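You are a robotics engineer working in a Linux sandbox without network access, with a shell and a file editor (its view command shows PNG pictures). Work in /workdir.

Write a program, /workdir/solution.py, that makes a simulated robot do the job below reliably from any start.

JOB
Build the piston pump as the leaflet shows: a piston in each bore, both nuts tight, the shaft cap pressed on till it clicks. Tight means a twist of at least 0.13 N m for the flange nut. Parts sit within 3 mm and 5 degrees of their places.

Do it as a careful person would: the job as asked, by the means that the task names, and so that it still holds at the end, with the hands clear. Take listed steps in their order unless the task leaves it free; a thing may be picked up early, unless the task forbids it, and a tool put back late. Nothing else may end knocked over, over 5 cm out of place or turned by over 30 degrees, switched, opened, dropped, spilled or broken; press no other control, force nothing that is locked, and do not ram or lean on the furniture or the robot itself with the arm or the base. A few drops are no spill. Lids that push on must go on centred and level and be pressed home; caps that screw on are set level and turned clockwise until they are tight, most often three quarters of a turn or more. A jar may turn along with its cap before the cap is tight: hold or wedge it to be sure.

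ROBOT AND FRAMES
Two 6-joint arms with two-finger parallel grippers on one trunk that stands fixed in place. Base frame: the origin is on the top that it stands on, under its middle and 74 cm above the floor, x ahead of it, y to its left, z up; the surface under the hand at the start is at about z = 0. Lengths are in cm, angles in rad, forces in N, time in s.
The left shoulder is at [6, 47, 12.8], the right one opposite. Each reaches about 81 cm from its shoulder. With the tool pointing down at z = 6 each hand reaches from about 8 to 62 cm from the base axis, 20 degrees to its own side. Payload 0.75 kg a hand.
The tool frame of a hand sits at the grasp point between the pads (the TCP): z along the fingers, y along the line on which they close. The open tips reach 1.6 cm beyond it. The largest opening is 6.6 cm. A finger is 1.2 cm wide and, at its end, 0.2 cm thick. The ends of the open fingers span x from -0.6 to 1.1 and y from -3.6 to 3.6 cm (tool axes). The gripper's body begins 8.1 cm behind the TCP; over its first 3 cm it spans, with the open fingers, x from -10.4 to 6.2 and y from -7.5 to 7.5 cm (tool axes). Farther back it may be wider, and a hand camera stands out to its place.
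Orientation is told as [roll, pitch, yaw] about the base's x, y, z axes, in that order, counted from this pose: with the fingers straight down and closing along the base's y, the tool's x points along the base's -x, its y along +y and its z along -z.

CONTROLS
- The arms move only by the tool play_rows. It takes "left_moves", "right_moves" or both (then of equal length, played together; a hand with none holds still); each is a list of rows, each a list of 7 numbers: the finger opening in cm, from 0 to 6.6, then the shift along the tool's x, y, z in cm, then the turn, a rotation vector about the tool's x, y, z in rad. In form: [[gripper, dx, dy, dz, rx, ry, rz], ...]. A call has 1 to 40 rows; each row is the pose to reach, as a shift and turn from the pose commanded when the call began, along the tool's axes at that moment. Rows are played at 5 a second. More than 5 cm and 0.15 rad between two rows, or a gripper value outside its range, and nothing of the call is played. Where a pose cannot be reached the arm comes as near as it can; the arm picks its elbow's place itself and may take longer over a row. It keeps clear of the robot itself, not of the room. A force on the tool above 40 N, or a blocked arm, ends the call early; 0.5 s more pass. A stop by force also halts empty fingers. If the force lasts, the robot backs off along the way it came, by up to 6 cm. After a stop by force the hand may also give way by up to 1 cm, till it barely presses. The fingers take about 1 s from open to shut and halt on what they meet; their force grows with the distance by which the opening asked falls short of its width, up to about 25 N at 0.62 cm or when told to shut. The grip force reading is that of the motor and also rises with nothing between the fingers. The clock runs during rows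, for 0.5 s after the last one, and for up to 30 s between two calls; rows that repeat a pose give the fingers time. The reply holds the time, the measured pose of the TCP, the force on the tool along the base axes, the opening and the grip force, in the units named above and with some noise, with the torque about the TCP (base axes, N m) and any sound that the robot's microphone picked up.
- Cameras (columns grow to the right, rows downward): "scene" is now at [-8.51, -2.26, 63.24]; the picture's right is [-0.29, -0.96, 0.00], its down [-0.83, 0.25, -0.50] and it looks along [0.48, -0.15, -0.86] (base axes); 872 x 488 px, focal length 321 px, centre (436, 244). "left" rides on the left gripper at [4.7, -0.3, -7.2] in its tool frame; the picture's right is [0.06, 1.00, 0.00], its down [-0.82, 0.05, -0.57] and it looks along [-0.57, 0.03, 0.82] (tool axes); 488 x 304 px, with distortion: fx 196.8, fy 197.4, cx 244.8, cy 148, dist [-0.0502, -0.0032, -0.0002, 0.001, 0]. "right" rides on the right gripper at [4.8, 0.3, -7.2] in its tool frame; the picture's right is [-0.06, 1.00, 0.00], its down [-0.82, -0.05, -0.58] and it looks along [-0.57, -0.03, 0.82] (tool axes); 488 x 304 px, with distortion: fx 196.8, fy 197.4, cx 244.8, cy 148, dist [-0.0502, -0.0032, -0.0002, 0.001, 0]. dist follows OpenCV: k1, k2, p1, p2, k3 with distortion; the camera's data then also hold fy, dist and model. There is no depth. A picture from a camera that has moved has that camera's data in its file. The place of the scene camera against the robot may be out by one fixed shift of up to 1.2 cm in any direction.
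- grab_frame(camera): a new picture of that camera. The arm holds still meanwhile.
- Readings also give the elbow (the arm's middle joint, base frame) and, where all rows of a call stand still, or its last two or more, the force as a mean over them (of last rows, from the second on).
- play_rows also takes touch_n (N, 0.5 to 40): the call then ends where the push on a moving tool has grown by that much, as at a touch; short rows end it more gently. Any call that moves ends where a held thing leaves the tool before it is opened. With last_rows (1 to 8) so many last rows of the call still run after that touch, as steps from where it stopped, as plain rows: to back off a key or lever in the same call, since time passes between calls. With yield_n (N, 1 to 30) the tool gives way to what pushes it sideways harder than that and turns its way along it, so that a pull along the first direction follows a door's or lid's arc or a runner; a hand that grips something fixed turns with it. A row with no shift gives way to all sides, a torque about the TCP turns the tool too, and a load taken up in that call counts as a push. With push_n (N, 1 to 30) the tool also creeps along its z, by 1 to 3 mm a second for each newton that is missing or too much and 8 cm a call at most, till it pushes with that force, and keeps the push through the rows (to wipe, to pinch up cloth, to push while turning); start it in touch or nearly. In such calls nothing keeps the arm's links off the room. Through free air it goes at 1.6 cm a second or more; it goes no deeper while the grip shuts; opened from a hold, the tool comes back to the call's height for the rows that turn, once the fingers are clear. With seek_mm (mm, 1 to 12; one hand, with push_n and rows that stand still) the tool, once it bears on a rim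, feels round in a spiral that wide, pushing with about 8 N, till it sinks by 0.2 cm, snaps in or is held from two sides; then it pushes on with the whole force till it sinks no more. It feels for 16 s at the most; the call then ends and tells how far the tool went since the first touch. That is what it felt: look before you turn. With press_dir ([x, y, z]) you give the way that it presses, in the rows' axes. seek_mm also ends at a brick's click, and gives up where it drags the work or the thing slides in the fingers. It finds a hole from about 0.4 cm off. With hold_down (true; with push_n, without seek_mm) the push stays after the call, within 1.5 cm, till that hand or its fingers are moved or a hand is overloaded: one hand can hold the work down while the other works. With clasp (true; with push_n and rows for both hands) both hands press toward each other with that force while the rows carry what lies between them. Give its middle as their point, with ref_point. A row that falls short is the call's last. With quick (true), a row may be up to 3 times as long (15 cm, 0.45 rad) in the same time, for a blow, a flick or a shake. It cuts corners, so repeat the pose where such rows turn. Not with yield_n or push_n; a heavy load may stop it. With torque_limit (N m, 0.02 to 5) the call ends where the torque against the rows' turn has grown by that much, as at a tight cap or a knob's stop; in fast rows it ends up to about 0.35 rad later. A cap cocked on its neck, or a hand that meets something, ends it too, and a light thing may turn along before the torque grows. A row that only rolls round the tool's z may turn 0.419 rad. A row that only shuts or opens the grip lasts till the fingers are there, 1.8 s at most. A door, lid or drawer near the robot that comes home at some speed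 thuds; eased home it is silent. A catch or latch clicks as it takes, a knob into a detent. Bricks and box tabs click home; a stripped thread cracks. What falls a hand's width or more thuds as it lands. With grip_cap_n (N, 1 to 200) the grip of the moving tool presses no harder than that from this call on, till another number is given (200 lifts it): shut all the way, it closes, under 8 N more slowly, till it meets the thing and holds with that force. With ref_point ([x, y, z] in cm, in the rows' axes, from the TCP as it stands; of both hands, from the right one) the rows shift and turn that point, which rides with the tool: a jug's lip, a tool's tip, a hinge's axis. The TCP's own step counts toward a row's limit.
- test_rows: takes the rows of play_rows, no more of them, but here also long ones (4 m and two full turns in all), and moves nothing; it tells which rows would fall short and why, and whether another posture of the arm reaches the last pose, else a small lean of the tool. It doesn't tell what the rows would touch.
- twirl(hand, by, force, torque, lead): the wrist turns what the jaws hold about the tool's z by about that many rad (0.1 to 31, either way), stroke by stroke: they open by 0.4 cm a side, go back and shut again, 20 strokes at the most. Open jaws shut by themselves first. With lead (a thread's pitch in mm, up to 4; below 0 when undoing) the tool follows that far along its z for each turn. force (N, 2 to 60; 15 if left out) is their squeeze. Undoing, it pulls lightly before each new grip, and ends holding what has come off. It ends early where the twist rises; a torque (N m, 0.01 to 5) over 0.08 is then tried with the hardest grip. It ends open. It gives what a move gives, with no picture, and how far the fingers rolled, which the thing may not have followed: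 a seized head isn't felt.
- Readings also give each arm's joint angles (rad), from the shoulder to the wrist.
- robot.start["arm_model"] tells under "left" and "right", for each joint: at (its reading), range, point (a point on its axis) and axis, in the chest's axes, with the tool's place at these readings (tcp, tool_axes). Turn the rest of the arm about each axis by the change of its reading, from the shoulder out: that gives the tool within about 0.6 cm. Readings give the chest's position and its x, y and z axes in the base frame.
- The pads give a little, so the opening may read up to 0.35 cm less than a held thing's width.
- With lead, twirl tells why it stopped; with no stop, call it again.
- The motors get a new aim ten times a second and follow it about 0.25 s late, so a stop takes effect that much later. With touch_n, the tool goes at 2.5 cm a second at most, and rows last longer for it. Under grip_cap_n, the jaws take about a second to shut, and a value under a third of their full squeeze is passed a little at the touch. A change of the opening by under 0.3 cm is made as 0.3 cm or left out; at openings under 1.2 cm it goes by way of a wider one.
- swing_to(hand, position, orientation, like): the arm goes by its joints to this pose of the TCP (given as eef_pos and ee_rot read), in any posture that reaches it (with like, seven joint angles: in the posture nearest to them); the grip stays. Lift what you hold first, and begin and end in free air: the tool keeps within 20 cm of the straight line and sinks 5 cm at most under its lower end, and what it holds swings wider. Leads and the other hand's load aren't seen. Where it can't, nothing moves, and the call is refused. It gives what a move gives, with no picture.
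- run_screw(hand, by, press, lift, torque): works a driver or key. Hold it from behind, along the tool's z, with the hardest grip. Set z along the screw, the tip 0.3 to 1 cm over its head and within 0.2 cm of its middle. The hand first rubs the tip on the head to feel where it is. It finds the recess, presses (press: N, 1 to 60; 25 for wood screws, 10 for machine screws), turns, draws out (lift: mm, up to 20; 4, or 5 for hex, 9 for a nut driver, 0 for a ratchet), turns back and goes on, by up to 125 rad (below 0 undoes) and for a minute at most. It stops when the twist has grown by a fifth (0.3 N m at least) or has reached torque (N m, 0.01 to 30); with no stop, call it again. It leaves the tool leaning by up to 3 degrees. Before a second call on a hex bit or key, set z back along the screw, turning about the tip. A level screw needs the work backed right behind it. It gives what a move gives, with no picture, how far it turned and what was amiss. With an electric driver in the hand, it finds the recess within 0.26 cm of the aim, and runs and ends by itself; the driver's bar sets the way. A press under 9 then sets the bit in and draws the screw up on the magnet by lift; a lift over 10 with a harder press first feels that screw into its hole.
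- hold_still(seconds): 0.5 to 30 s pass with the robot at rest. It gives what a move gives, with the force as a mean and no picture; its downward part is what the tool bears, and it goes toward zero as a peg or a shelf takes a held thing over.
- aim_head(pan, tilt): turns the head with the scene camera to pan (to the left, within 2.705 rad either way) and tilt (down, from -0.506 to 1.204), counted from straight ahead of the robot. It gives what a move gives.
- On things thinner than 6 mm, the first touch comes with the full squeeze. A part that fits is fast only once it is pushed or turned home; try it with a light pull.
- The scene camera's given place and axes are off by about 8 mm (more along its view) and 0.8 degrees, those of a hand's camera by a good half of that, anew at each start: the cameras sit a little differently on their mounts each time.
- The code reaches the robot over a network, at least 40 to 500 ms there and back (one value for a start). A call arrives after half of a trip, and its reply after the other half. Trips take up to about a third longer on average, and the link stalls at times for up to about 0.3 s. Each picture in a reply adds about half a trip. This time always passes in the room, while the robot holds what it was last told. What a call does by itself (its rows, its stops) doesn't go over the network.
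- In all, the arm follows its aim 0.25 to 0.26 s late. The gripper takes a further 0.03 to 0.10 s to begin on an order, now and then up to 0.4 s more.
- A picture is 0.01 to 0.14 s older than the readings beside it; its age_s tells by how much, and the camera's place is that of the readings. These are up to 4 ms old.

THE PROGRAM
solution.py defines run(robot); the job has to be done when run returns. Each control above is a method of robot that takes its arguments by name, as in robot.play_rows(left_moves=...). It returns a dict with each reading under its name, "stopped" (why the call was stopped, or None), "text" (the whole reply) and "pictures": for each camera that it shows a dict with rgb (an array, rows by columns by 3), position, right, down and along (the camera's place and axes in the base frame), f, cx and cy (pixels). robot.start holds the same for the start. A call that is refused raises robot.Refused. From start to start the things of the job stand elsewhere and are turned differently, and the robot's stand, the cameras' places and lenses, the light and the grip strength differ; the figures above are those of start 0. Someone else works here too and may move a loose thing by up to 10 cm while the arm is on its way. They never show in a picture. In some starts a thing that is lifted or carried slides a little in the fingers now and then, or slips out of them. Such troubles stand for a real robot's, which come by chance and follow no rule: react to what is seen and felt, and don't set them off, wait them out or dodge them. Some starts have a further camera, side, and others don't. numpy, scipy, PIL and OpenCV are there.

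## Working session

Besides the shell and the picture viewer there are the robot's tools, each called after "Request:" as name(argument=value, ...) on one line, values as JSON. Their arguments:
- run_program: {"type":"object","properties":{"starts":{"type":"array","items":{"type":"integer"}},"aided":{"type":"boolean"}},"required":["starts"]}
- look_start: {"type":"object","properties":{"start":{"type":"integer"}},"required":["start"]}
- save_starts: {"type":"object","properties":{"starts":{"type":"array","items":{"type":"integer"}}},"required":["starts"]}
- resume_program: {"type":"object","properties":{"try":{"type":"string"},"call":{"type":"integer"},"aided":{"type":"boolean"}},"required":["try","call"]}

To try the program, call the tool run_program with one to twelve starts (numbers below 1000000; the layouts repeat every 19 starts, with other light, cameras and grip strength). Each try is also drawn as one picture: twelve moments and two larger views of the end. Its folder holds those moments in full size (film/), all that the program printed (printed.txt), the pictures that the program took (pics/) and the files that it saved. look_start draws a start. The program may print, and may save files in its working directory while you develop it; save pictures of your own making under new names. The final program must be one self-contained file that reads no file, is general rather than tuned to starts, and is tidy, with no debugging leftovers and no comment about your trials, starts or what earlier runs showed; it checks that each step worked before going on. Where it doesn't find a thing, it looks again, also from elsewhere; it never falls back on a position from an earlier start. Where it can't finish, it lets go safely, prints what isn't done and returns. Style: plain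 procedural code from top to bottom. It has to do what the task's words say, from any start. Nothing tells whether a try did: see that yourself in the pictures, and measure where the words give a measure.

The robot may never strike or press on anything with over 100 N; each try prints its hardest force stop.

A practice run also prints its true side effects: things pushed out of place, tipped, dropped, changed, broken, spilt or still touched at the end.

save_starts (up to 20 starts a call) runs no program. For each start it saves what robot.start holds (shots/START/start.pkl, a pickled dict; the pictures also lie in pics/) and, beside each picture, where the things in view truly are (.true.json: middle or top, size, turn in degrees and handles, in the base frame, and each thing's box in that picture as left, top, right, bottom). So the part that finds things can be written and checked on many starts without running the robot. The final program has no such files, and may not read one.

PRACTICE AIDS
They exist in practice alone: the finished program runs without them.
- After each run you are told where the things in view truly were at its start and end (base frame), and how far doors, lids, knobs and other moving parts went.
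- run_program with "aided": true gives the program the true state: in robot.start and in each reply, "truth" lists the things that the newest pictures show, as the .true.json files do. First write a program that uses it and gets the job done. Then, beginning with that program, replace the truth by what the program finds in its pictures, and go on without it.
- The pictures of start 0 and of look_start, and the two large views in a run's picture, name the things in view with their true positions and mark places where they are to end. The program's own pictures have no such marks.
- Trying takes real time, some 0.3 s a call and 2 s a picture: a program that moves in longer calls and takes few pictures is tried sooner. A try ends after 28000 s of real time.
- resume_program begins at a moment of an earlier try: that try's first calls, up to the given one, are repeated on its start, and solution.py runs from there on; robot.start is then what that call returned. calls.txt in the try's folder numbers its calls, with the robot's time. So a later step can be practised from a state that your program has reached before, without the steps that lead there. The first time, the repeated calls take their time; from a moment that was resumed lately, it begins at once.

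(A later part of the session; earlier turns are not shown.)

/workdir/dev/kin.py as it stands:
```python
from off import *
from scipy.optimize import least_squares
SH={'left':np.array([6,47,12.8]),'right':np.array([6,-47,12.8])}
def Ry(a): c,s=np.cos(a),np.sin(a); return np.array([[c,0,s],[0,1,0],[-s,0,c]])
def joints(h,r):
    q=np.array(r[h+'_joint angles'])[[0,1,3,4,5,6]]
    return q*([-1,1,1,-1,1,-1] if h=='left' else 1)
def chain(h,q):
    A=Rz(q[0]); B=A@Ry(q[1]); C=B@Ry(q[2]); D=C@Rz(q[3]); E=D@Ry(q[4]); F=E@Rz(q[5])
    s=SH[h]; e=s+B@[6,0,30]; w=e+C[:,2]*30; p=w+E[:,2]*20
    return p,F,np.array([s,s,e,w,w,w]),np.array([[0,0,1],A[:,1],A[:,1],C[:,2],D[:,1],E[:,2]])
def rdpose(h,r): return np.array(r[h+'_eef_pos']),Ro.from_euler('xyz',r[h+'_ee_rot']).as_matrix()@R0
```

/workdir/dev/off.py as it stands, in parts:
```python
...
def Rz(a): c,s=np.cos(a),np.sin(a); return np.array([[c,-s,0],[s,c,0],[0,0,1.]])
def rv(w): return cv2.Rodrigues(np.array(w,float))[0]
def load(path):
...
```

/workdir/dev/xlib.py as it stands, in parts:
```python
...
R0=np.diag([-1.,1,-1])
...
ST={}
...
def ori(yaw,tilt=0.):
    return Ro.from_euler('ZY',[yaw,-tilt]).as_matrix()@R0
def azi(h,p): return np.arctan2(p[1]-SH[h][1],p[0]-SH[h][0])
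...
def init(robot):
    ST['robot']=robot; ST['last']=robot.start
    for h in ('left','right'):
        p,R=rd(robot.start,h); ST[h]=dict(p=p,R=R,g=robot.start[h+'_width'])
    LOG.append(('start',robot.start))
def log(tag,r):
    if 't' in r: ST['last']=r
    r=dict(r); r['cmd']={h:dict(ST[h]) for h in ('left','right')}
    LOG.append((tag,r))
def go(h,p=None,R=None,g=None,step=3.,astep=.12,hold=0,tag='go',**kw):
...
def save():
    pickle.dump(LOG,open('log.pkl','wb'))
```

View /workdir/pics/a.png

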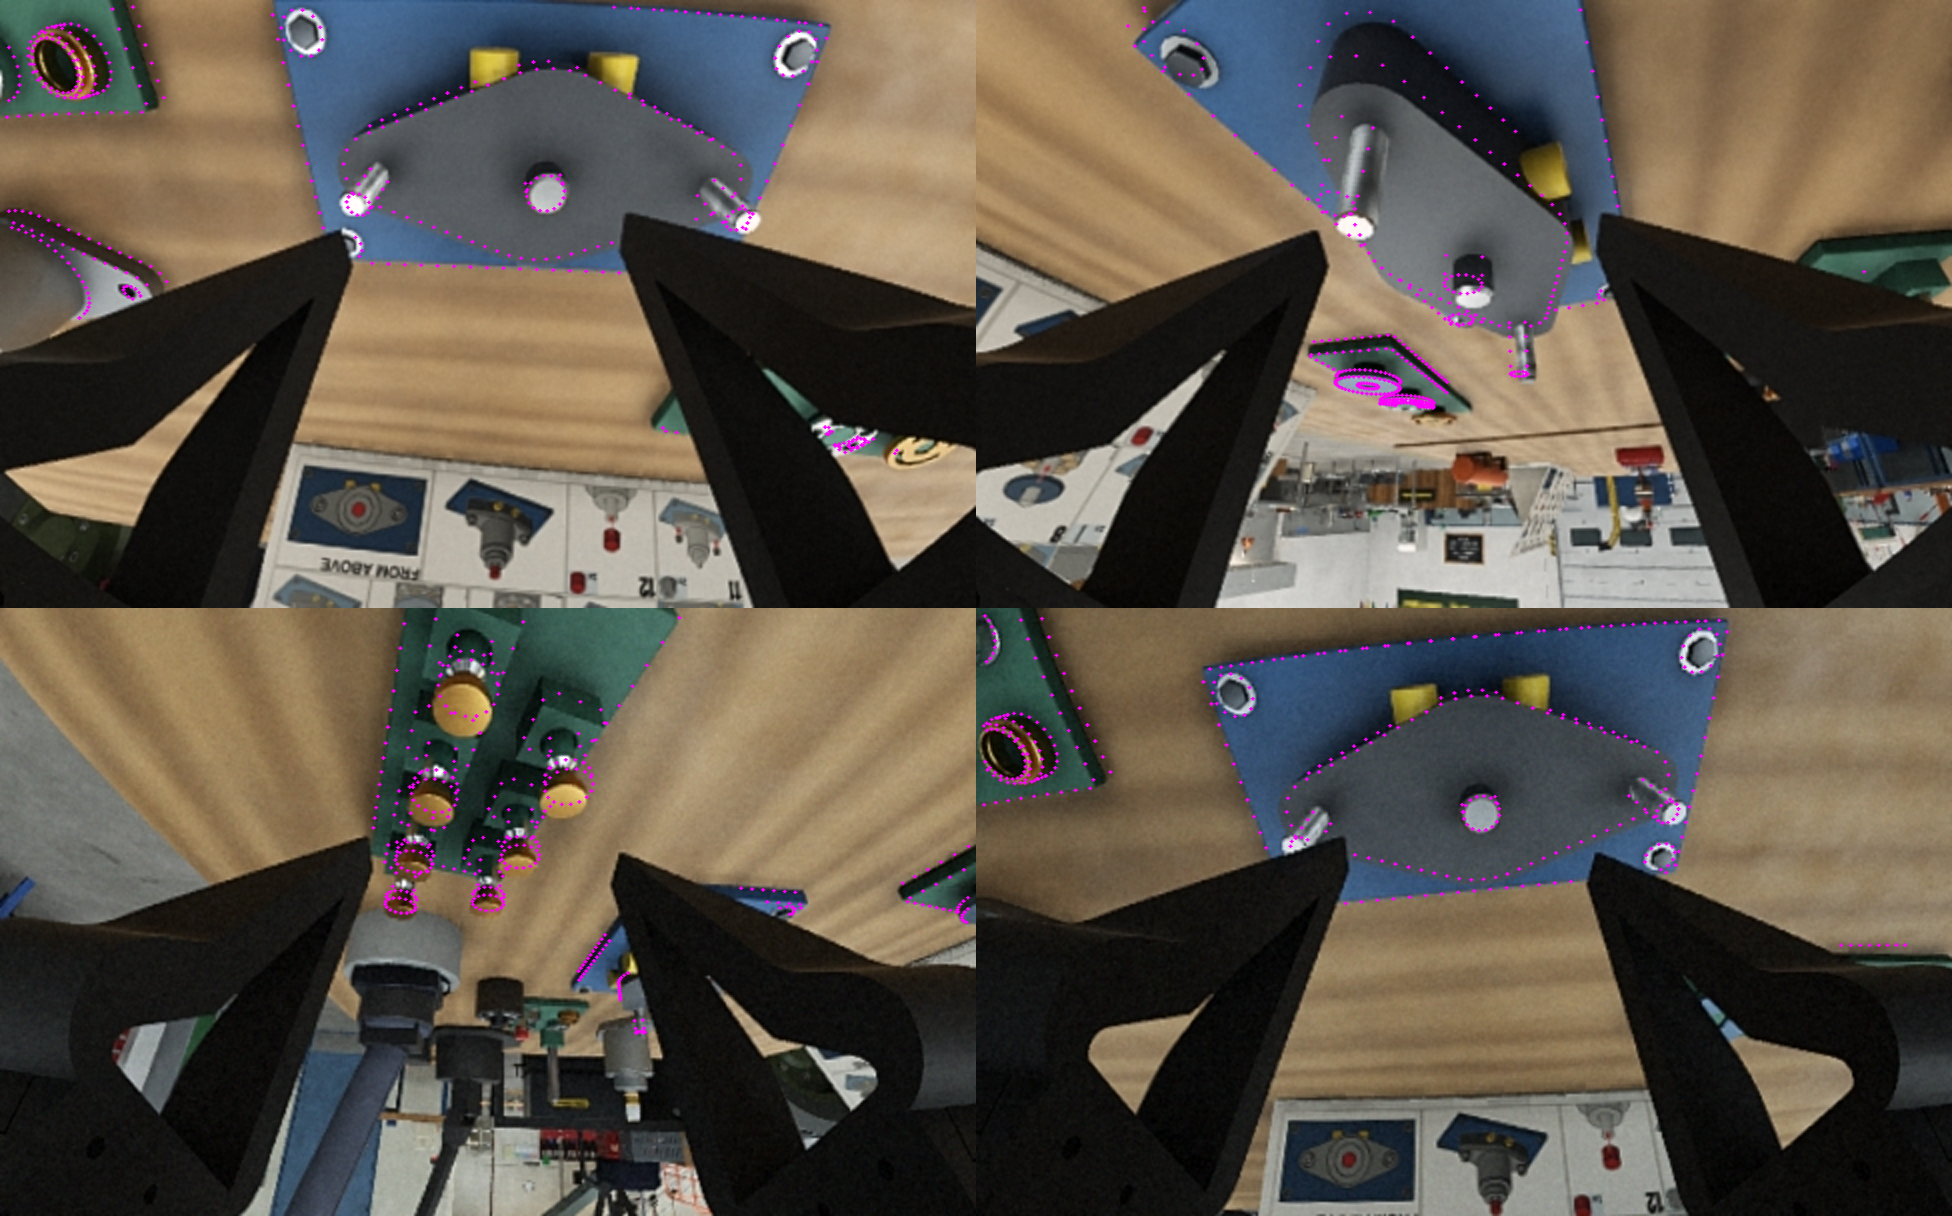

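```bash
cd /workdir/dev; python3 - <<'E'
import json
p=json.load(open('p.json')); p.update(bz=3.4,pinz=5.0,sz=6.7,sr=.5,hz0=5.55,hz=5.9); json.dump(p,open('p.json','w'))
E
time python3 o2.py V2.pkl V3.pkl "[6,5,4,3,2,2]" | head -8; python3 o4.py V3.pkl "range(56)"
```

```text
6 0.6285260384376937
5 0.7019070828981471
4 0.7513697842829227
3 0.7791031254718406
2 0.8046511627906977
2 0.8099920577890397
{'fx': 23.507, 'fy': -0.0, 'fa': -89.997, 'bl': 21.99, 'bw': 11.96, 'bh': 1.179, 'bR': 4.004, 'br': 1.604, 'bL': 6.819, 'bz': 4.007, 'pinr': 0.663, 'pinz': 5.627, 'sL': 6.823, 'sr': 0.405, 'sz': 7.04, 'wx': 9.985, 'wy': 4.935, 'wr': 0.666, 'sx': 17.077, 'sy': -26.309, 'sa': -91.326, 'sockw': 3.193, 'shr': 0.785, 'shz': 11.882, 'cr': 1.459, 'cz': 2.108, 'cr2': 1.094, 'cri': 1.094, 'ber': 1.721, 'beri': 0.87, 'bera': 1.431, 'berb': 1.121, 'capr': 1.066, 'capz': 3.055, 'nfz': 1.388, 'na': -9.139, 'nr': 0.841, 'nri': 0.503, 'px': 41.865, 'py': 23.904, 'pa': -98.697, 'vr': 2.862, 'vri': 0.909, 'vk1': 1.833, 'vk2': 2.361, 'rr': 2.871, 'rri': 1.325, 'ra': -0.001, 'rpc': 2.1, 'rhr': 0.612, 'tr': 2.852, 'tri': 0.909, 'qx': 5.836, 'qy': 20.466, 'qa': -105.966, 'qw': 2.417, 'hr': 0.767, 'hz0': 5.889, 'hz': 5.889, 'slr': 0.704, 'pr': 0.533, 'ax': 9.377, 'ay': -13.68, 'aa': -90.78, 'ar': 2.905, 'az': 3.928, 'abr': 0.872, 'abi': 0.871, 'apc': 2.107, 'ahr': 0.585, 'hx': 31.284, 'hy': -31.859, 'ha': -99.154, 'hR': 3.993, 'hfr': 1.614, 'hL': 6.787, 'hfz': 1.202, 'hbr': 3.579, 'hbz': 7.776, 'hnr': 2.36, 'hir': 1.016, 'hhL': 6.804, 'hhr': 0.537}
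[0.83, 0.85, 0.82, 0.76, 0.82, 0.88, 0.92, 0.89, 0.87, 0.88, 0.87, 0.91, 0.9, 0.89, 0.84, 0.8, 0.69, 0.8, 0.82, 0.78, 0.72, 0.8, 0.84, 0.81, 0.81, 0.83, 0.85, 0.81, 0.83, 0.74, 0.83, 0.78, 0.87, 0.74, 0.84, 0.9, 0.96, 0.82, 0.83, 0.78, 0.76, 0.85, 0.69, 0.86, 0.9, 0.34, 0.8, 0.83, 0.39, 0.8, 0.84, 0.9, 0.84, 0.71, 0.81, 0.77]
right off [ 0.071 -0.036 -0.279 -1.308  0.417  2.253] mount [ 0.283 -0.038  0.313] [ 0.081 -0.456 -0.199] sag [ 0.013 -0.192  0.137 -0.009]
0 housing [-0.073 -0.068  0.007] [0.012 0.119 0.115] fk [ 0.055  0.008 -0.04 ]
1 housing [-0.068 -0.101 -0.051] [ 0.213  0.147 -0.025] fk [ 0.036  0.02  -0.007]
2 housing [-0.099 -0.017  0.042] [-0.093  0.091  0.051] fk [0.071 0.021 0.02 ]
3 housing [-0.158 -0.018  0.061] [-0.107 -0.132 -0.039] fk [ 0.039  0.014 -0.043]
4 housing [-0.062 -0.054  0.052] [ 0.053  0.122 -0.03 ] fk [ 0.022  0.054 -0.004]
5 housing [-0.169 -0.004  0.067] [-0.192 -0.08   0.011] fk [ 0.051 -0.009  0.028]
6 housing [-0.14   0.029  0.044] [-0.126 -0.004  0.056] fk [ 0.007  0.022 -0.045]
7 housing [-0.156 -0.014  0.038] [-0.15  -0.078  0.008] fk [0.009 0.045 0.015]
8 shaftholder [-0.146  0.167 -0.035] [-0.179 -0.118 -0.08 ] fk [ 0.018  0.042 -0.01 ]
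9 shaftholder [-0.063  0.07  -0.007] [-0.027  0.047 -0.032] fk [ 0.033  0.002 -0.027]
10 shaftholder [-0.098  0.043 -0.027] [ 0.039 -0.046 -0.017] fk [0.046 0.074 0.002]
11 shaftholder [-0.078  0.073  0.04 ] [ 0.015  0.008 -0.048] fk [0.02  0.056 0.04 ]
12 shaftholder [-0.123  0.132 -0.001] [-0.228 -0.076  0.032] fk [ 0.047  0.012 -0.015]
13 shaftholder [-0.108  0.051  0.014] [ 0.039 -0.128  0.022] fk [ 0.021  0.08  -0.028]
14 collar [-0.1    0.031  0.028] [-0.005 -0.287  0.04 ] fk [0.044 0.066 0.003]
15 collar [-0.033  0.063  0.002] [-0.098 -0.031 -0.054] fk [ 0.053  0.006 -0.068]
16 collar [ 0.158 -0.023 -0.246] [0.182 1.283 0.051] fk [ 0.044  0.037 -0.05 ]
17 barrel [-0.002  0.099 -0.071] [-0.029 -0.012 -0.003] fk [-0.018  0.041 -0.021]
18 barrel [ 0.018  0.115 -0.036] [ 0.009  0.091 -0.09 ] fk [ 0.019  0.024 -0.027]
19 barrel [ 0.014  0.102 -0.013] [0.102 0.034 0.008] fk [-0.049  0.032 -0.032]
20 barrel [-0.013  0.153 -0.01 ] [ 0.021 -0.12  -0.073] fk [ 0.009  0.016 -0.058]
21 barrel [ 0.025  0.118 -0.019] [ 0.019 -0.081 -0.046] fk [-0.026  0.042  0.005]
22 barrel [ 0.035  0.115 -0.005] [-0.065  0.158  0.044] fk [ 0.044  0.011 -0.073]
23 fixture [ 0.012 -0.129 -0.079] [ 0.151 -0.014 -0.058] fk [-0.017  0.021 -0.039]
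24 fixture [ 0.028 -0.035 -0.01 ] [ 0.048 -0.003 -0.084] fk [0.024 0.043 0.006]
25 fixture [ 0.028 -0.096 -0.034] [ 0.128 -0.173  0.009] fk [-0.03   0.051 -0.044]
26 fixture [ 0.058 -0.119  0.006] [ 0.093 -0.05  -0.038] fk [-0.044  0.062 -0.061]
27 fixture [-0.018 -0.067 -0.013] [ 0.017 -0.091 -0.036] fk [ 0.023  0.03  -0.047]
28 fixture [-0.067 -0.104  0.023] [ 0.037 -0.244 -0.005] fk [-0.001  0.028 -0.064]
29 fixture [ 0.026  0.022 -0.002] [-0.001 -0.104 -0.106] fk [ 0.011  0.043 -0.035]
30 fixture [ 0.054 -0.011 -0.014] [-0.053 -0.088 -0.021] fk [-0.001  0.046 -0.028]
31 fixture [ 0.031 -0.005  0.005] [ 0.021  0.033 -0.108] fk [ 0.013  0.023 -0.066]
left off [ 1.414  1.447 -3.283 -0.764  2.831  0.969] mount [-0.094 -0.101 -0.838] [ 0.386 -0.129 -0.137] sag [ 0.677 -2.449  1.503 -0.038]
32 plates [-0.433  0.17  -0.044] [ 0.028 -0.22   0.122] fk [ 0.06   0.036 -0.035]
33 plates [0.535 0.72  0.23 ] [-1.253  2.096  0.278] fk [ 0.009 -0.02  -0.034]
34 plates [-0.23   0.175  0.055] [ 0.038 -0.189  0.075] fk [ 0.046 -0.05  -0.045]
35 plates [-0.956  0.312 -0.171] [-0.386 -2.661  0.124] fk [-0.003 -0.039 -0.045]
36 plates [-0.227  0.11   0.076] [ 0.335  0.123 -0.023] fk [ 0.049 -0.005 -0.055]
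37 plates [-0.197  0.025  0.069] [0.467 0.131 0.126] fk [ 0.071 -0.056  0.003]
38 plates [-0.14   0.239  0.056] [-0.273 -0.401  0.113] fk [ 0.033 -0.025 -0.063]
39 valve [-0.343  0.402 -0.052] [-0.371 -0.958  0.035] fk [ 0.059 -0.024 -0.028]
40 valve [-0.211  0.158  0.201] [ 0.645 -0.01   0.189] fk [ 0.009 -0.054 -0.071]
41 thrust [-0.023  0.124  0.023] [-0.057 -0.02   0.192] fk [ 0.011 -0.063 -0.005]
42 thrust [-0.058 -0.027  0.071] [ 0.451 -0.174  0.324] fk [ 0.043 -0.048 -0.07 ]
43 pistons [-0.524 -0.889  0.019] [0.502 0.122 0.029] fk [-0.029 -0.045 -0.053]
44 pistons [-0.41  -0.919  0.001] [0.09  0.478 0.174] fk [-0.015 -0.08  -0.037]
45 pistons [0.089 0.864 0.043] [-0.924  0.525 -1.043] fk [ 0.014 -0.047  0.011]
46 pistons [-0.393 -0.836  0.039] [-0.087  0.199 -0.026] fk [ 0.004 -0.054  0.012]
47 pistons [-0.618 -0.839  0.048] [ 0.295 -0.197  0.076] fk [ 0.022 -0.042  0.005]
48 pistons [-0.756 -0.475 -0.862] [ 0.021 -2.001 -0.028] fk [-0.011 -0.024 -0.009]
49 pistons [ 0.006 -0.347  0.124] [ 1.075 -0.992  0.23 ] fk [ 0.029 -0.035 -0.024]
50 fixtureL [-0.092 -0.342 -0.143] [ 0.388 -0.16   0.044] fk [ 0.054 -0.056 -0.026]
51 fixtureL [ 0.002 -0.193 -0.041] [-0.068  0.067 -0.03 ] fk [ 0.035 -0.028 -0.077]
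52 fixtureL [ 0.056 -0.089 -0.15 ] [-0.42  -0.173  0.039] fk [-0.021  0.004 -0.124]
53 fixtureL [-0.2   -0.164 -0.02 ] [ 0.    -0.474 -0.003] fk [ 0.012 -0.058 -0.044]
54 fixtureL [-0.005 -0.313 -0.082] [ 0.146 -0.347 -0.094] fk [-0.058 -0.045 -0.047]
55 fixtureL [ 0.04  -0.28  -0.083] [-0.08  -0.267 -0.048] fk [ 0.043 -0.069  0.029]
real	3m8.285s
user	3m8.756s
sys	0m0.652s
```

```bash
cd /workdir/dev; cat > o5.py <<'E'
from kin import *
import json
V=pickle.load(open(sys.argv[1],'rb')); p=json.load(open('p.json'))
bad=[16,33,35,45,48,49,39]
def pred(v,x):
    h=v['h']; q=joints(h,v['rd']); tcp,F,O,A=chain(h,q)
    arm=np.cross(A,tcp-5*F[:,2]-O)[:,2]/30
    dq=x[:6]+np.array([0,x[12],x[13],x[15],x[14],0])*arm
    R=v['R0']@rv(x[9:12]); t=v['t0']+v['R0']@x[6:9]
    w=A.T@dq
    R=rv(w)@R; t=tcp+rv(w)@(t-tcp)
    d=np.cross(A,tcp-O).T@x[16:22]+x[22:25]
    return R,t+d,d,w
for h in('right','left'):
    S=[v for k,v in enumerate(V) if v['h']==h and k not in bad]
    def f(x):
        o=[]
        for v in S:
            R,t,_,_=pred(v,x); o+=[*(t-v['t']),*(20*Ro.from_matrix(R@v['R'].T).as_rotvec())]
        return np.r_[o,x*np.r_[[1]*6,.1,.1,.1,5,5,5,1,1,1,1,[1]*6,.1,.1,.1]]
    s=least_squares(f,np.zeros(25),loss='soft_l1',f_scale=.1)
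    print(h,'off',np.degrees(s.x[:6]),'mount',s.x[6:9],np.degrees(s.x[9:12]),'sag',np.degrees(s.x[12:16]),'pos',np.degrees(s.x[16:22]),s.x[22:])
    for k,v in enumerate(V):
        if v['h']!=h or k in bad: continue
        R,t,d,w=pred(v,s.x)
        print(k,v['tag'],t-v['t'],np.degrees(Ro.from_matrix(R@v['R'].T).as_rotvec()),'tcp err',(d-(t-v['t'])).round(2),np.degrees(w).round(2))
E
python3 o5.py V3.pkl
```

```text
right off [ 0.408 -0.318 -0.318 -1.247  0.397  2.537] mount [ 0.284 -0.078  0.327] [ 0.046 -0.516 -0.206] sag [-0.229 -0.269  0.084 -0.1  ] pos [ 0.457 -0.15   0.168 -1.397  0.134 -0.   ] [ 0.234 -0.066  0.11 ]
0 housing [ 0.043 -0.016 -0.004] [0.034 0.097 0.143] tcp err [ 0.21 -0.33  0.11] [-1.21 -0.45 -2.05]
1 housing [ 0.005 -0.03  -0.066] [0.128 0.084 0.04 ] tcp err [ 0.23 -0.28  0.22] [-2.01 -0.94 -1.71]
2 housing [-0.005  0.024  0.032] [-0.07   0.062  0.066] tcp err [ 0.25 -0.36  0.08] [-1.17 -0.46 -1.77]
3 housing [-0.039  0.01   0.046] [-0.013 -0.157 -0.025] tcp err [ 0.28 -0.34  0.06] [-1.17 -0.45 -1.77]
4 housing [0.035 0.015 0.045] [ 0.045  0.158 -0.018] tcp err [ 0.21 -0.35  0.06] [-1.17 -0.44 -1.77]
5 housing [-0.033  0.028  0.072] [-0.019 -0.052  0.037] tcp err [ 0.24 -0.28 -0.02] [-0.11  0.17 -1.5 ]
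6 housing [-0.034  0.058  0.037] [ 0.07  -0.031  0.077] tcp err [ 0.45 -0.14  0.31] [ 0.72 -1.55 -1.4 ]
7 housing [-0.015  0.011  0.011] [-0.009 -0.042  0.038] tcp err [ 0.05 -0.27 -0.11] [-0.53  1.   -1.27]
8 shaftholder [-0.034  0.118 -0.06 ] [-0.098 -0.148 -0.05 ] tcp err [ 0.48 -0.44  0.15] [-0.71 -1.03 -2.1 ]
9 shaftholder [-0.022  0.008 -0.028] [-0.036 -0.071  0.029] tcp err [ 0.42 -0.3   0.18] [-1.19 -1.85 -1.59]
10 shaftholder [ 0.032 -0.014 -0.052] [ 0.181 -0.021  0.   ] tcp err [ 0.4  -0.3   0.15] [-0.7  -1.04 -1.84]
11 shaftholder [0.008 0.04  0.024] [ 0.031  0.031 -0.033] tcp err [ 0.42 -0.35  0.07] [-0.71 -1.03 -1.83]
12 shaftholder [ 0.008  0.101 -0.021] [-0.116  0.006  0.047] tcp err [ 0.42 -0.41  0.12] [-0.72 -1.03 -1.83]
13 shaftholder [ 0.001  0.032 -0.001] [ 0.086 -0.046  0.035] tcp err [ 0.43 -0.35  0.1 ] [-0.71 -1.03 -1.83]
14 collar [-0.047  0.004  0.027] [ 0.004 -0.186  0.037] tcp err [ 0.38 -0.27  0.09] [-0.65 -0.86 -1.5 ]
15 collar [ 0.008  0.011 -0.015] [-0.09  -0.048 -0.056] tcp err [ 0.42 -0.21  0.24] [-0.45 -1.97 -1.34]
17 barrel [ 0.04   0.003 -0.073] [-0.023 -0.002  0.016] tcp err [ 0.39 -0.22  0.19] [-0.35 -1.2  -1.88]
18 barrel [ 0.026 -0.009 -0.044] [-0.007 -0.019 -0.031] tcp err [ 0.39 -0.19  0.21] [-0.44 -2.17 -1.52]
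19 barrel [ 0.047 -0.027 -0.013] [0.116 0.028 0.014] tcp err [ 0.35 -0.18  0.14] [-0.32 -1.18 -1.57]
20 barrel [0.032 0.037 0.007] [ 0.076  0.026 -0.066] tcp err [ 0.18 -0.23  0.07] [-0.19  0.13 -1.16]
21 barrel [ 0.04   0.012 -0.017] [-0.036 -0.064 -0.044] tcp err [ 0.36 -0.22  0.14] [-0.32 -1.12 -1.59]
22 barrel [ 0.096  0.003 -0.009] [-0.01   0.221  0.05 ] tcp err [ 0.3  -0.21  0.14] [-0.32 -1.13 -1.59]
23 fixture [-0.018 -0.097 -0.054] [ 0.049  0.032 -0.022] tcp err [ 0.31 -0.11  0.21] [-0.75 -1.07 -2.26]
24 fixture [-0.011 -0.022  0.016] [-0.054  0.046 -0.062] tcp err [ 0.3  -0.19  0.14] [-0.75 -1.05 -1.96]
25 fixture [-0.029 -0.063 -0.012] [-0.035 -0.098  0.028] tcp err [ 0.32 -0.14  0.17] [-0.75 -1.06 -1.95]
26 fixture [ 0.012 -0.063  0.014] [-0.074  0.09  -0.022] tcp err [ 0.28 -0.14  0.14] [-0.75 -1.06 -1.95]
27 fixture [-0.032 -0.05   0.004] [-0.034 -0.001 -0.014] tcp err [ 0.32 -0.16  0.15] [-0.75 -1.06 -1.94]
28 fixture [-0.074 -0.061  0.026] [-0.028 -0.092  0.014] tcp err [ 0.36 -0.15  0.13] [-0.76 -1.08 -1.94]
29 fixture [-0.008 -0.002  0.046] [-0.013  0.061 -0.097] tcp err [ 0.12 -0.15  0.06] [-0.28  0.17 -1.23]
30 fixture [-0.005 -0.026  0.012] [-0.056 -0.025 -0.012] tcp err [0.27 0.01 0.35] [ 0.86 -1.08 -1.51]
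31 fixture [-0.017 -0.01   0.032] [-0.075  0.076 -0.098] tcp err [ 0.29 -0.19  0.13] [-0.73 -1.02 -1.73]
left off [ 0.239 -0.277 -0.277 -1.024  2.511 -0.088] mount [-0.097 -0.23  -0.898] [ 0.198  0.03  -0.04 ] sag [-0.125 -0.432  0.817  1.195] pos [ 0.286 -0.286  0.195 -0.892  2.339  0.   ] [1.057 0.266 0.031]
32 plates [-0.173 -0.048 -0.012] [-0.012 -0.274  0.015] tcp err [0.4  0.73 0.16] [0.54 2.71 0.25]
34 plates [-0.041 -0.017  0.067] [ 0.078 -0.181  0.054] tcp err [0.29 0.7  0.1 ] [0.57 2.68 0.6 ]
36 plates [ 0.075 -0.009  0.06 ] [ 0.127  0.18  -0.029] tcp err [0.17 0.69 0.11] [0.56 2.68 0.6 ]
37 plates [-0.006 -0.015  0.089] [ 0.06   0.016 -0.037] tcp err [ 0.63  1.15 -0.25] [1.38 1.64 1.75]
38 plates [-0.027  0.027  0.056] [-0.079 -0.255  0.128] tcp err [0.29 0.67 0.1 ] [0.6  2.62 0.76]
40 valve [0.012 0.017 0.182] [ 0.097 -0.041  0.023] tcp err [ 0.69  1.17 -0.33] [1.24 1.34 2.12]
41 thrust [ 0.04  -0.057  0.029] [0.163 0.138 0.188] tcp err [0.32 0.88 0.13] [1.01 2.54 0.67]
42 thrust [ 0.008 -0.001  0.06 ] [ 0.071 -0.051  0.072] tcp err [ 1.    1.29 -0.13] [1.65 0.81 2.15]
43 pistons [ 0.005 -0.035 -0.036] [ 0.009  0.107 -0.062] tcp err [0.9  1.24 0.11] [2.52 0.96 0.38]
44 pistons [-0.035 -0.015 -0.105] [ 0.074  0.076 -0.03 ] tcp err [0.95 1.14 0.54] [2.6  0.91 0.59]
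46 pistons [ 0.007 -0.036 -0.025] [-0.133  0.135 -0.036] tcp err [0.91 1.23 0.11] [2.49 0.88 0.72]
47 pistons [ 0.053 -0.021 -0.047] [-0.135  0.083  0.089] tcp err [0.87 1.21 0.12] [2.49 0.89 0.72]
50 fixtureL [ 0.004 -0.012 -0.01 ] [0.101 0.088 0.005] tcp err [ 0.73  1.1  -0.09] [2.06 1.78 0.47]
51 fixtureL [-0.004  0.039 -0.047] [ 0.091  0.124 -0.099] tcp err [0.73 1.05 0.24] [2.14 1.8  0.43]
52 fixtureL [-0.041  0.026 -0.165] [ 0.017 -0.072 -0.036] tcp err [0.76 1.06 0.36] [2.14 1.8  0.42]
53 fixtureL [-0.067  0.038 -0.065] [ 0.    -0.196 -0.061] tcp err [0.79 1.05 0.26] [2.14 1.79 0.42]
54 fixtureL [0.049 0.049 0.002] [-0.005  0.001 -0.063] tcp err [ 0.76  1.03 -0.14] [2.03 1.71 0.74]
55 fixtureL [ 0.068  0.083 -0.015] [-0.179  0.122 -0.009] tcp err [ 0.77  0.99 -0.13] [2.03 1.69 0.79]
```

```bash
cd /workdir/dev; cat >> kin.py <<'E'
def ik(h,p,R):
    w=p-20*R[:,2]-SH[h]; q1=np.arctan2(w[1],w[0]); r=np.hypot(w[0],w[1]); d=np.hypot(r,w[2]); L1,L2=30.594,30.
    e=np.arccos(min(1,(d*d-L1*L1-L2*L2)/(2*L1*L2))); a=np.arctan2(r,w[2])-np.arctan2(L2*np.sin(e),L1+L2*np.cos(e))
    q2=a-.1974; q3=e+.1974
    M=(Rz(q1)@Ry(q2+q3)).T@R
    return np.array([q1,q2,q3,np.arctan2(M[1,2],M[0,2]),np.arccos(M[2,2]),np.arctan2(M[2,1],-M[2,0])])
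E
cat > o6.py <<'E'
from kin import *
L=pickle.load(open(sys.argv[1],'rb'))
last={}
for tag,r in L[1:]:
    if 't' not in r: continue
    for h in('right','left'):
        c=r['cmd'][h]; qc=ik(h,c['p'],c['R']); q=ik(h,*rdpose(h,r))
        if h in last and np.abs(qc-last[h]).max()>1e-6:
            print(h[0],tag[:5].ljust(5),' '.join(f'{x:6.2f}' for x in q[:5]),'|',' '.join(f'{x:6.0f}' for x in 1e3*(qc-last[h])),'|',' '.join(f'{x:5.1f}' for x in 1e3*(q-qc)))
        last[h]=qc
E
python3 o6.py ../runs/004_start0/log.pkl | awk 'NR%1==0' | head -62
```

```text
r go      0.54  -0.19   1.82  -0.01   1.52 |    540   -144    100      0     33      2 |  -2.1  18.1  -4.7  -7.0  -6.5   5.3
r housi   0.55   0.19   1.56  -0.01   1.79 |      0    407   -271     -0    264     -0 |   4.3  -5.1   6.4  -9.4  -3.2   4.7
r housi   0.55  -0.16   2.02  -0.01   1.29 |      0   -369    470      0   -501     -0 |   4.5  19.1  -7.5 -10.3   6.4   7.4
r housi   0.54  -0.16   2.03  -0.01   1.29 |      0      0      0      0      0  -1200 |   3.5  15.0  -2.5  -7.8   1.3   9.7
r housi   0.54  -0.16   2.03  -0.01   1.29 |      0      0      0      0      0   2400 |   2.8  13.7  -1.9  -7.0   2.7   3.8
r housi   0.55  -0.62   2.47  -0.02   0.80 |      0   -456    442     -0   -487  -1200 |  12.6  10.4  -4.9 -21.6   3.7  21.7
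r housi   1.11  -0.35   2.33  -0.67   1.17 |    562    293   -152   -654    374   1727 |   4.7 -10.0  16.3 -13.4  -3.0   7.7
r housi   0.20  -0.53   2.42   0.45   0.95 |   -910   -183     85   1108   -213  -2782 |   4.0 -13.5  13.5  -8.3 -10.0   1.3
r go      0.20  -0.55   2.31   0.41   1.08 |     -0    -37   -113    -38    136     73 |   3.8   6.3  17.5  -3.0 -12.6  -4.6
r go      1.09  -0.42   2.03  -0.02   1.54 |    889    143   -284   -416    451    982 |  10.6 -10.5  19.3 -17.1 -12.5  14.5
r shaft   1.09   0.07   1.78  -0.01   1.69 |      0    486   -237      0    151      0 |   5.1  -3.2  12.2 -11.2  -6.9  10.1
r shaft   1.10  -0.37   2.19  -0.02   1.34 |     -0   -460    419     -0   -359  -1500 |  15.5  14.3  -0.8 -20.4   0.2  19.7
r shaft   1.09  -0.37   2.19  -0.02   1.34 |      0      0      0      0      0   3000 |  10.5  12.5   3.8 -17.3  -3.2  14.1
r shaft   1.09  -0.38   2.19  -0.01   1.34 |      0      0      0      0      0  -4100 |   8.9  11.5   3.9 -14.4  -1.9  15.5
r shaft   1.09  -0.38   2.19  -0.02   1.34 |      0      0      0      0      0   4727 |  11.1   8.1   4.9 -15.5  -1.3   0.9
r shaft   1.09  -0.38   2.19  -0.02   1.34 |      0      0      0      0     -0    473 |  10.6   8.0   4.7 -17.9  -0.9  12.1
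r go      1.10  -0.38   2.12  -0.02   1.44 |      0    -19    -87      0    105      0 |  12.7  21.1  14.2 -17.5  -9.5  14.6
r go      1.10  -0.21   1.94  -0.01   1.43 |     16    200   -178      0    -22     -0 |   5.9  -9.4  17.2 -14.8   3.4  14.1
r colla   1.10  -0.08   2.19  -0.02   1.03 |      0    132    266      0   -398      0 |   4.0  -4.5  -3.4 -15.3   2.5  13.9
r colla   1.23   0.21   1.90  -0.17   1.41 |    132    288   -301   -158    386    187 |   0.6  -3.0  12.6 -13.9  -5.8   9.8
r colla   0.92   0.08   2.05   0.25   1.21 |   -312   -131    155    424   -196  -5107 |  -1.9  -4.0   8.6 -12.1  -5.1  11.1
r colla   0.99   0.13   1.98   0.12   1.30 |     74     56    -80   -138    100   -436 |  -0.5  -6.8  13.8 -10.1 -11.4   9.8
r go      0.99   0.03   1.73   0.12   1.67 |     -0   -128   -248     -3    373     48 |   1.9  23.6  19.1 -10.2 -16.9   4.7
r go      1.48  -0.07   1.80  -0.02   1.42 |    477    -82     65   -126   -256   2708 |   7.1  -0.8  16.2 -17.2  -8.3   3.9
r barre   1.48  -0.06   1.84  -0.02   1.37 |      0     11     55      0    -66     -0 |   7.2  -2.9   1.7 -17.4   1.3   7.1
r barre   1.48   0.34   1.56  -0.02   1.65 |      0    396   -286      0    291      0 |   6.3   1.7  15.8 -16.4  -5.4   9.4
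r barre   1.48   0.04   1.99  -0.02   1.14 |      0   -323    446     -0   -523     -0 |   6.5  31.5  -2.7 -19.7   4.3  11.1
r barre   1.48  -0.29   2.46  -0.03   0.50 |      0   -330    464     -0   -634      0 |   7.2  22.8  -2.4 -34.8   4.8  30.1
r barre   1.48   0.02   2.01  -0.02   1.13 |      0    330   -464      0    634   1200 |   7.3   1.7  13.1 -18.0  -6.1   8.5
r barre   1.47   0.02   2.00  -0.02   1.13 |      0      0      0      0      0  -2400 |   4.8   3.7   8.6 -20.7  -2.5  18.1
r go      1.48  -0.04   1.80  -0.02   1.42 |      0    -84   -215      0    299     -0 |   8.2  30.0  19.9 -20.4 -11.7  14.4
r go      1.23   0.43   1.04  -0.02   1.67 |   -250    508   -766      0    258   1200 |  10.6  -9.0  30.3 -17.1 -16.3  -1.8
r fixtu   1.23   0.44   1.27  -0.02   1.43 |      0      4    261      0   -265      0 |   7.9   2.1  -5.6 -17.1   7.6   6.6
r fixtu   1.23   0.45   1.27  -0.02   1.43 |      0      0      0      0      0   1100 |   7.5   6.3  -2.6 -19.0   2.5   3.8
r fixtu   1.23   0.45   1.27  -0.02   1.43 |      0      0      0      0      0   1100 |   7.0   7.0  -0.8 -18.5   1.0   7.0
r fixtu   1.23   0.45   1.28  -0.02   1.42 |      0      0      0      0      0  -3300 |   5.9   9.0   1.8 -17.1  -2.0   7.9
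r fixtu   1.22   0.45   1.28  -0.02   1.43 |      0      0      0      0      0  -1100 |   5.2   8.8   3.4 -16.5   1.9   7.9
r fixtu   1.22   0.11   2.00  -0.02   0.57 |      0   -363    728      0   -865   2200 |  -0.0  31.5  -4.5 -21.7   7.0   9.7
r fixtu   1.50   0.35   1.63  -0.56   1.14 |    278    266   -386   -545    578   1601 |   1.4   5.2  11.8 -17.8   6.0   6.7
r fixtu   1.22   0.49   1.41  -0.02   1.25 |   -278    147   -219    545    113  -1601 |   3.7   2.1  13.1 -16.8  -6.1  10.4
r go      1.22   0.47   1.11  -0.02   1.61 |      0    -61   -306      0    367     -0 |   4.2  38.3  17.7 -16.5  -8.8   9.9
r go      0.29  -0.35   1.86  -0.00   1.63 |   -936   -790    770      0     19    284 |   5.8  12.3  -3.6  -3.8  -7.5   0.6
l go     -0.58   0.23   1.27  -0.00   1.65 |     50    455   -144     -1   -318    622 |  -0.5  -6.0   4.6  -2.0  13.4  -3.7
l plate  -0.57   0.63   0.93  -0.00   1.90 |      0    393   -344      0    251      0 |   1.5   0.8  -0.2  -2.6   4.3  -2.3
l plate  -0.58   0.29   1.56  -0.00   1.32 |      0   -361    634     -0   -573      0 |  -1.4  27.1  -3.1  -0.1   1.9  -4.4
l plate  -0.58   0.29   1.56  -0.00   1.32 |      0      0      0      0      0   -500 |  -0.7  25.9  -2.2  -0.8   3.1   7.6
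l plate  -0.57   0.29   1.56  -0.00   1.32 |      0      0      0      0      0   1500 |   0.9  24.7  -4.3  -0.9   6.5  -8.1
l plate  -0.78   0.01   2.11   0.50   0.70 |   -205   -267    560    506   -622  -2044 |   5.3  18.7  -7.3 -10.7   0.6  11.1
l plate  -0.58   0.33   1.68   0.00   1.14 |    205    334   -448   -506    443    544 |  -3.1  -4.8   7.2   0.3   1.2  -3.2
l go     -0.58   0.26   1.40  -0.00   1.51 |      0    -99   -277      0    377     -0 |  -2.0  31.3  10.3  -0.2  -1.8  -1.6
l go     -0.38   0.17   1.51  -0.00   1.49 |    195    -93    128      0    -35    200 |  -1.6  30.5  -8.5  -1.8   6.8  -5.9
l valve  -0.38   0.24   1.79  -0.00   1.11 |      0    112    271      0   -384     -0 |  -0.9 -10.1  -5.8  -0.8   8.3  -7.1
l valve  -0.52  -0.01   2.33   0.74   0.37 |   -147   -273    548    758   -734   -801 |   3.2  17.2  -7.8 -22.8   7.1  23.7
l go     -0.53  -0.23   2.10   0.35   0.78 |     -0   -229   -255   -405    422    470 |  -0.2  17.7  15.8  -2.7  -4.2  -0.1
l go     -0.74   0.37   1.19   0.00   1.58 |   -215    635   -921   -353    806    132 |   3.1 -12.8  23.6   2.3 -12.9   3.5
l thrus  -0.74   0.45   1.46  -0.00   1.22 |      0     74    300      0   -374      0 |   2.5  -4.8 -10.1  -0.2   6.8   4.0
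l thrus  -0.93   0.23   2.02   0.75   0.56 |   -184   -256    568    754   -669   -768 |   0.3  24.4  -9.5  -1.1   9.5   2.2
l go     -0.93   0.04   1.81   0.48   0.90 |      0   -189   -233   -280    349    366 |  -2.5  26.2   9.1   7.3   4.9  -6.1
l go     -1.59  -0.29   1.88   0.01   1.56 |   -660   -324     88   -474    666    902 |  -3.0  21.9  -7.8  11.8   0.1 -13.0
l pisto  -1.59   0.13   1.69   0.01   1.73 |      0    443   -204     -0    161     -0 |  -2.8  -4.3   7.9   6.8   1.4  -4.2
l pisto  -1.59  -0.23   2.16   0.01   1.23 |      0   -382    489      0   -507      0 |  -8.0  23.6 -11.2  12.5  10.8 -12.1
l pisto  -1.59  -0.23   2.17   0.01   1.22 |      0      0      0      0      0  -1300 |  -8.0  20.0  -4.6  13.0   3.1 -12.5
```

```bash
cd /workdir && cat >> dev/xlib.py <<'E'
def fk(h,q):
    B=Rz(q[0])@Ry(q[1]); C=B@Ry(q[2]); F=C@Rz(q[3])@Ry(q[4])@Rz(q[5])
    return SH[h]+B@[6,0,30]+C[:,2]*30+F[:,2]*20,F
def goq(h,Q,g=None,tag='q',**kw):
    s=ST[h]; g=s['g'] if g is None else g
    P=[fk(h,q) for q in Q]
    rows=[[g,*(s['R'].T@(x-s['p'])),*Ro.from_matrix(s['R'].T@X).as_rotvec()] for x,X in P]
    r=ST['robot'].play_rows(**{h+'_moves':[[float(x) for x in q] for q in rows]},**kw)
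    s['p'],s['R']=P[-1]; s['g']=g
    log(tag,r); return r
def swing(h,p,R):
    r=ST['robot'].swing_to(hand=h,position=[float(x) for x in p],orientation=[float(x) for x in Ro.from_matrix(R@R0).as_euler('xyz')])
    ST[h]['p']=np.array(p,float); ST[h]['R']=R; log('swing',r); return r
E
cat > dev/x3.py <<'E'
def run(robot):
    init(robot); h='right'
    try:
        for p,tilt in (([23.5,0,16],.2),([28,-30,18],0)):
            p=np.array(p,float); R=ori(azi(h,p),tilt)
            go(h,p+[0,0,3],R); r=swing(h,p,R); print(r['text'][-500:])
            q0=ik(h,p,R); A=np.array([.02,.05,.04,.03,.03,.02])
            for k in list(range(1,11))+list(range(9,-11,-1))+list(range(-9,1)):
                goq(h,[q0+A*k/10],tag='tri')
            goq(h,[q0+A*.5,q0+A],tag='step')
            for k in range(5): log('hold',robot.hold_still(seconds=.5*2**k))
            goq(h,[q0,q0-A],tag='step')
            for k in range(5): log('hold',robot.hold_still(seconds=.5*2**k))
            for sg in(1,-1):
                goq(h,[q0+sg*A*(-1)**(k//2)*(.6-.035*(k//2*2)/1.1) for k in range(18)]+[q0],tag='dither')
    finally: save()
E
cat dev/xlib.py dev/x3.py > solution.py
```

```text
(no output)
```

Request:
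run_program(starts=[0,5])

```text
start 0: the program crashed; ended at 94 s after 55 calls; force stops 0; side effects: none; picture: runs/005_start0/film.png
truly, at the start (base frame, cm): valve plate middle [43.1, 32.2, 2.7], turned -99.0 degrees; cylinder barrel middle [9.4, -13.6, 2.5], turned -91.0 degrees; guide collar middle [19.4, -20.8, 1.9], turned -91.0 degrees; retainer plate middle [41.8, 23.8, 2.6], turned -99.0 degrees; piston middle [5.6, 26.7, 3.6], turned -106.0 degrees; piston middle [4.5, 22.9, 3.6], turned -106.0 degrees; piston middle [3.4, 19.0, 3.6], turned -106.0 degrees; piston middle [2.3, 15.2, 3.6], turned -106.0 degrees; piston middle [8.9, 23.7, 3.6], turned -106.0 degrees; piston middle [7.8, 19.9, 3.6], turned -106.0 degrees; piston middle [6.7, 16.0, 3.6], turned -106.0 degrees; drive shaft middle [19.2, -31.8, 6.6], turned -91.0 degrees; thrust plate middle [40.5, 15.4, 2.7], turned -99.0 degrees; shaft bearing middle [19.1, -26.3, 1.8], turned -91.0 degrees; pump housing middle [31.3, -31.8, 4.9], turned -99.0 degrees; flange nut middle [14.6, -20.7, 1.9], turned -91.0 degrees
truly, at the end (base frame, cm): valve plate middle [43.1, 32.2, 2.7], turned -99.0 degrees; cylinder barrel middle [9.4, -13.6, 2.5], turned -91.0 degrees; guide collar middle [19.4, -20.8, 1.9], turned -91.0 degrees; retainer plate middle [41.8, 23.8, 2.6], turned -99.0 degrees; piston middle [5.6, 26.7, 3.6], turned -106.0 degrees; piston middle [4.5, 22.9, 3.6], turned -106.0 degrees; piston middle [3.4, 19.0, 3.6], turned -106.0 degrees; piston middle [2.3, 15.2, 3.6], turned -106.0 degrees; piston middle [8.9, 23.7, 3.6], turned -106.0 degrees; piston middle [7.8, 19.9, 3.6], turned -106.0 degrees; piston middle [6.7, 16.0, 3.6], turned -106.0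 degrees; drive shaft middle [19.2, -31.8, 6.6], turned -91.0 degrees; thrust plate middle [40.5, 15.4, 2.7], turned -99.0 degrees; shaft bearing middle [19.1, -26.3, 1.8], turned -91.0 degrees; pump housing middle [31.3, -31.8, 4.9], turned -99.0 degrees; flange nut middle [14.6, -20.7, 1.9], turned -91.0 degrees
go right t 6.0 cmd [23.5  0.  19. ] err [ 0.02 -0.4  -0.47] rot [-1.158 -0.65  -0.103] F [-3.9, -6.6, -1.9] w 6.6 None
angles: [0.623, -0.222, 0.0, 1.41, 0.003, 1.96, 0.621]
left_elbow: [5.39, 47.51, 43.4]
right_eef_pos: [23.42, 0.01, 15.91]
right_ee_rot: [0.0, -0.19, 1.213]
right_force: [-0.3, 2.4, 2.2]
right_wrist_torque: [-0.15, 0.02, 0.03]
right_width: 6.6
right_grasp_force: 0.0
right_joint angles: [1.216, 0.374, 0.0, 1.299, -0.002, 1.279, 0.003]
right_elbow: [11.69, -31.5, 38.59]
chest position: [0.0, -0.0, 12.8]
chest axes: [[1.0, 0.0, 0.0], [0.0, 1.0, 0.0], [0.0, 0.0, 1.0]]
head pan, tilt: [-0.293, 1.044]
Traceback (most recent call last):
  File "solution.py", line 88, in run
    goq(h,[q0+sg*A*(-1)**(k//2)*(.6-.035*(k//2*2)/1.1) for k in range(18)]+[q0],tag='dither')
    ~~~^^^^^^^^^^^^^^^^^^^^^^^^^^^^^^^^^^^^^^^^^^^^^^^^^^^^^^^^^^^^^^^^^^^^^^^^^^^^^^^^^^^^^^
  File "solution.py", line 68, in goq
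    r=ST['robot'].play_rows(**{h+'_moves':[[float(x) for x in q] for q in rows]},**kw)
Refused: row 1 steps farther than a row can; nothing moved

start 5: the program crashed; ended at 93 s after 55 calls; force stops 0; side effects: none; picture: runs/005_start5/film.png
truly, at the start (base frame, cm): valve plate middle [42.3, 31.3, 2.7], turned -79.0 degrees; cylinder barrel middle [15.0, -2.3, 2.5], turned -94.0 degrees; guide collar middle [25.2, -16.8, 1.9], turned -129.0 degrees; retainer plate middle [43.8, 22.9, 2.6], turned -79.0 degrees; drive shaft middle [18.2, -25.4, 6.6], turned -129.0 degrees; thrust plate middle [45.4, 14.6, 2.7], turned -79.0 degrees; shaft bearing middle [21.5, -21.0, 1.8], turned -129.0 degrees; pump housing middle [44.4, -18.8, 4.9], turned -110.0 degrees; flange nut middle [21.4, -13.8, 1.9], turned -129.0 degrees; flange nut middle [18.3, -17.7, 1.9], turned -129.0 degrees; shaft cap middle [15.0, -21.4, 2.2], turned -129.0 degrees; shaft holder middle [20.0, -19.7, 2.0], turned -129.0 degrees; plate holder middle [43.8, 22.9, 1.4], turned -79.0 degrees; piston holder middle [9.7, 23.2, 1.5], turned -102.0 degrees
truly, at the end (base frame, cm): valve plate middle [42.3, 31.3, 2.7], turned -79.0 degrees; cylinder barrel middle [15.0, -2.3, 2.5], turned -94.0 degrees; guide collar middle [25.2, -16.8, 1.9], turned -129.0 degrees; retainer plate middle [43.8, 22.9, 2.6], turned -79.0 degrees; piston middle [7.3, 21.7, 3.6], turned -102.0 degrees; piston middle [6.5, 17.8, 3.6], turned -102.0 degrees; piston middle [10.8, 18.9, 3.6], turned -102.0 degrees; drive shaft middle [18.2, -25.4, 6.6], turned -129.0 degrees; thrust plate middle [45.4, 14.6, 2.7], turned -79.0 degrees; shaft bearing middle [21.5, -21.0, 1.8], turned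 -129.0 degrees; pump housing middle [44.4, -18.8, 4.9], turned -110.0 degrees; flange nut middle [21.4, -13.8, 1.9], turned -129.0 degrees; flange nut middle [18.3, -17.7, 1.9], turned -129.0 degrees; shaft cap middle [15.0, -21.4, 2.2], turned -129.0 degrees; shaft holder middle [20.0, -19.7, 2.0], turned -129.0 degrees; piston holder middle [9.7, 23.2, 1.5], turned -102.0 degrees
go right t 6.0 cmd [23.5  0.  19. ] err [ 0.16 -0.3  -0.4 ] rot [-1.012 -0.584 -0.14 ] F [-3.1, -7.8, -2.9] w 6.59 None
_grasp_force: 0.0
left_joint angles: [0.185, -0.387, 0.0, 1.682, 0.0, 1.852, 0.183]
left_elbow: [0.28, 48.1, 42.81]
right_eef_pos: [23.54, 0.0, 15.86]
right_ee_rot: [-0.005, -0.194, 1.213]
right_force: [0.7, 1.4, 2.3]
right_wrist_torque: [-0.17, -0.01, 0.01]
right_width: 6.59
right_grasp_force: 0.0
right_joint angles: [1.216, 0.374, 0.0, 1.3, -0.005, 1.274, 0.003]
right_elbow: [11.69, -31.52, 38.61]
chest position: [-0.0, 0.0, 12.8]
chest axes: [[1.0, 0.0, 0.0], [0.0, 1.0, 0.0], [0.0, 0.0, 1.0]]
Traceback (most recent call last):
  File "solution.py", line 88, in run
    goq(h,[q0+sg*A*(-1)**(k//2)*(.6-.035*(k//2*2)/1.1) for k in range(18)]+[q0],tag='dither')
    ~~~^^^^^^^^^^^^^^^^^^^^^^^^^^^^^^^^^^^^^^^^^^^^^^^^^^^^^^^^^^^^^^^^^^^^^^^^^^^^^^^^^^^^^^
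  File "solution.py", line 68, in goq
    r=ST['robot'].play_rows(**{h+'_moves':[[float(x) for x in q] for q in rows]},**kw)
Refused: row 1 steps farther than a row can; nothing moved
```

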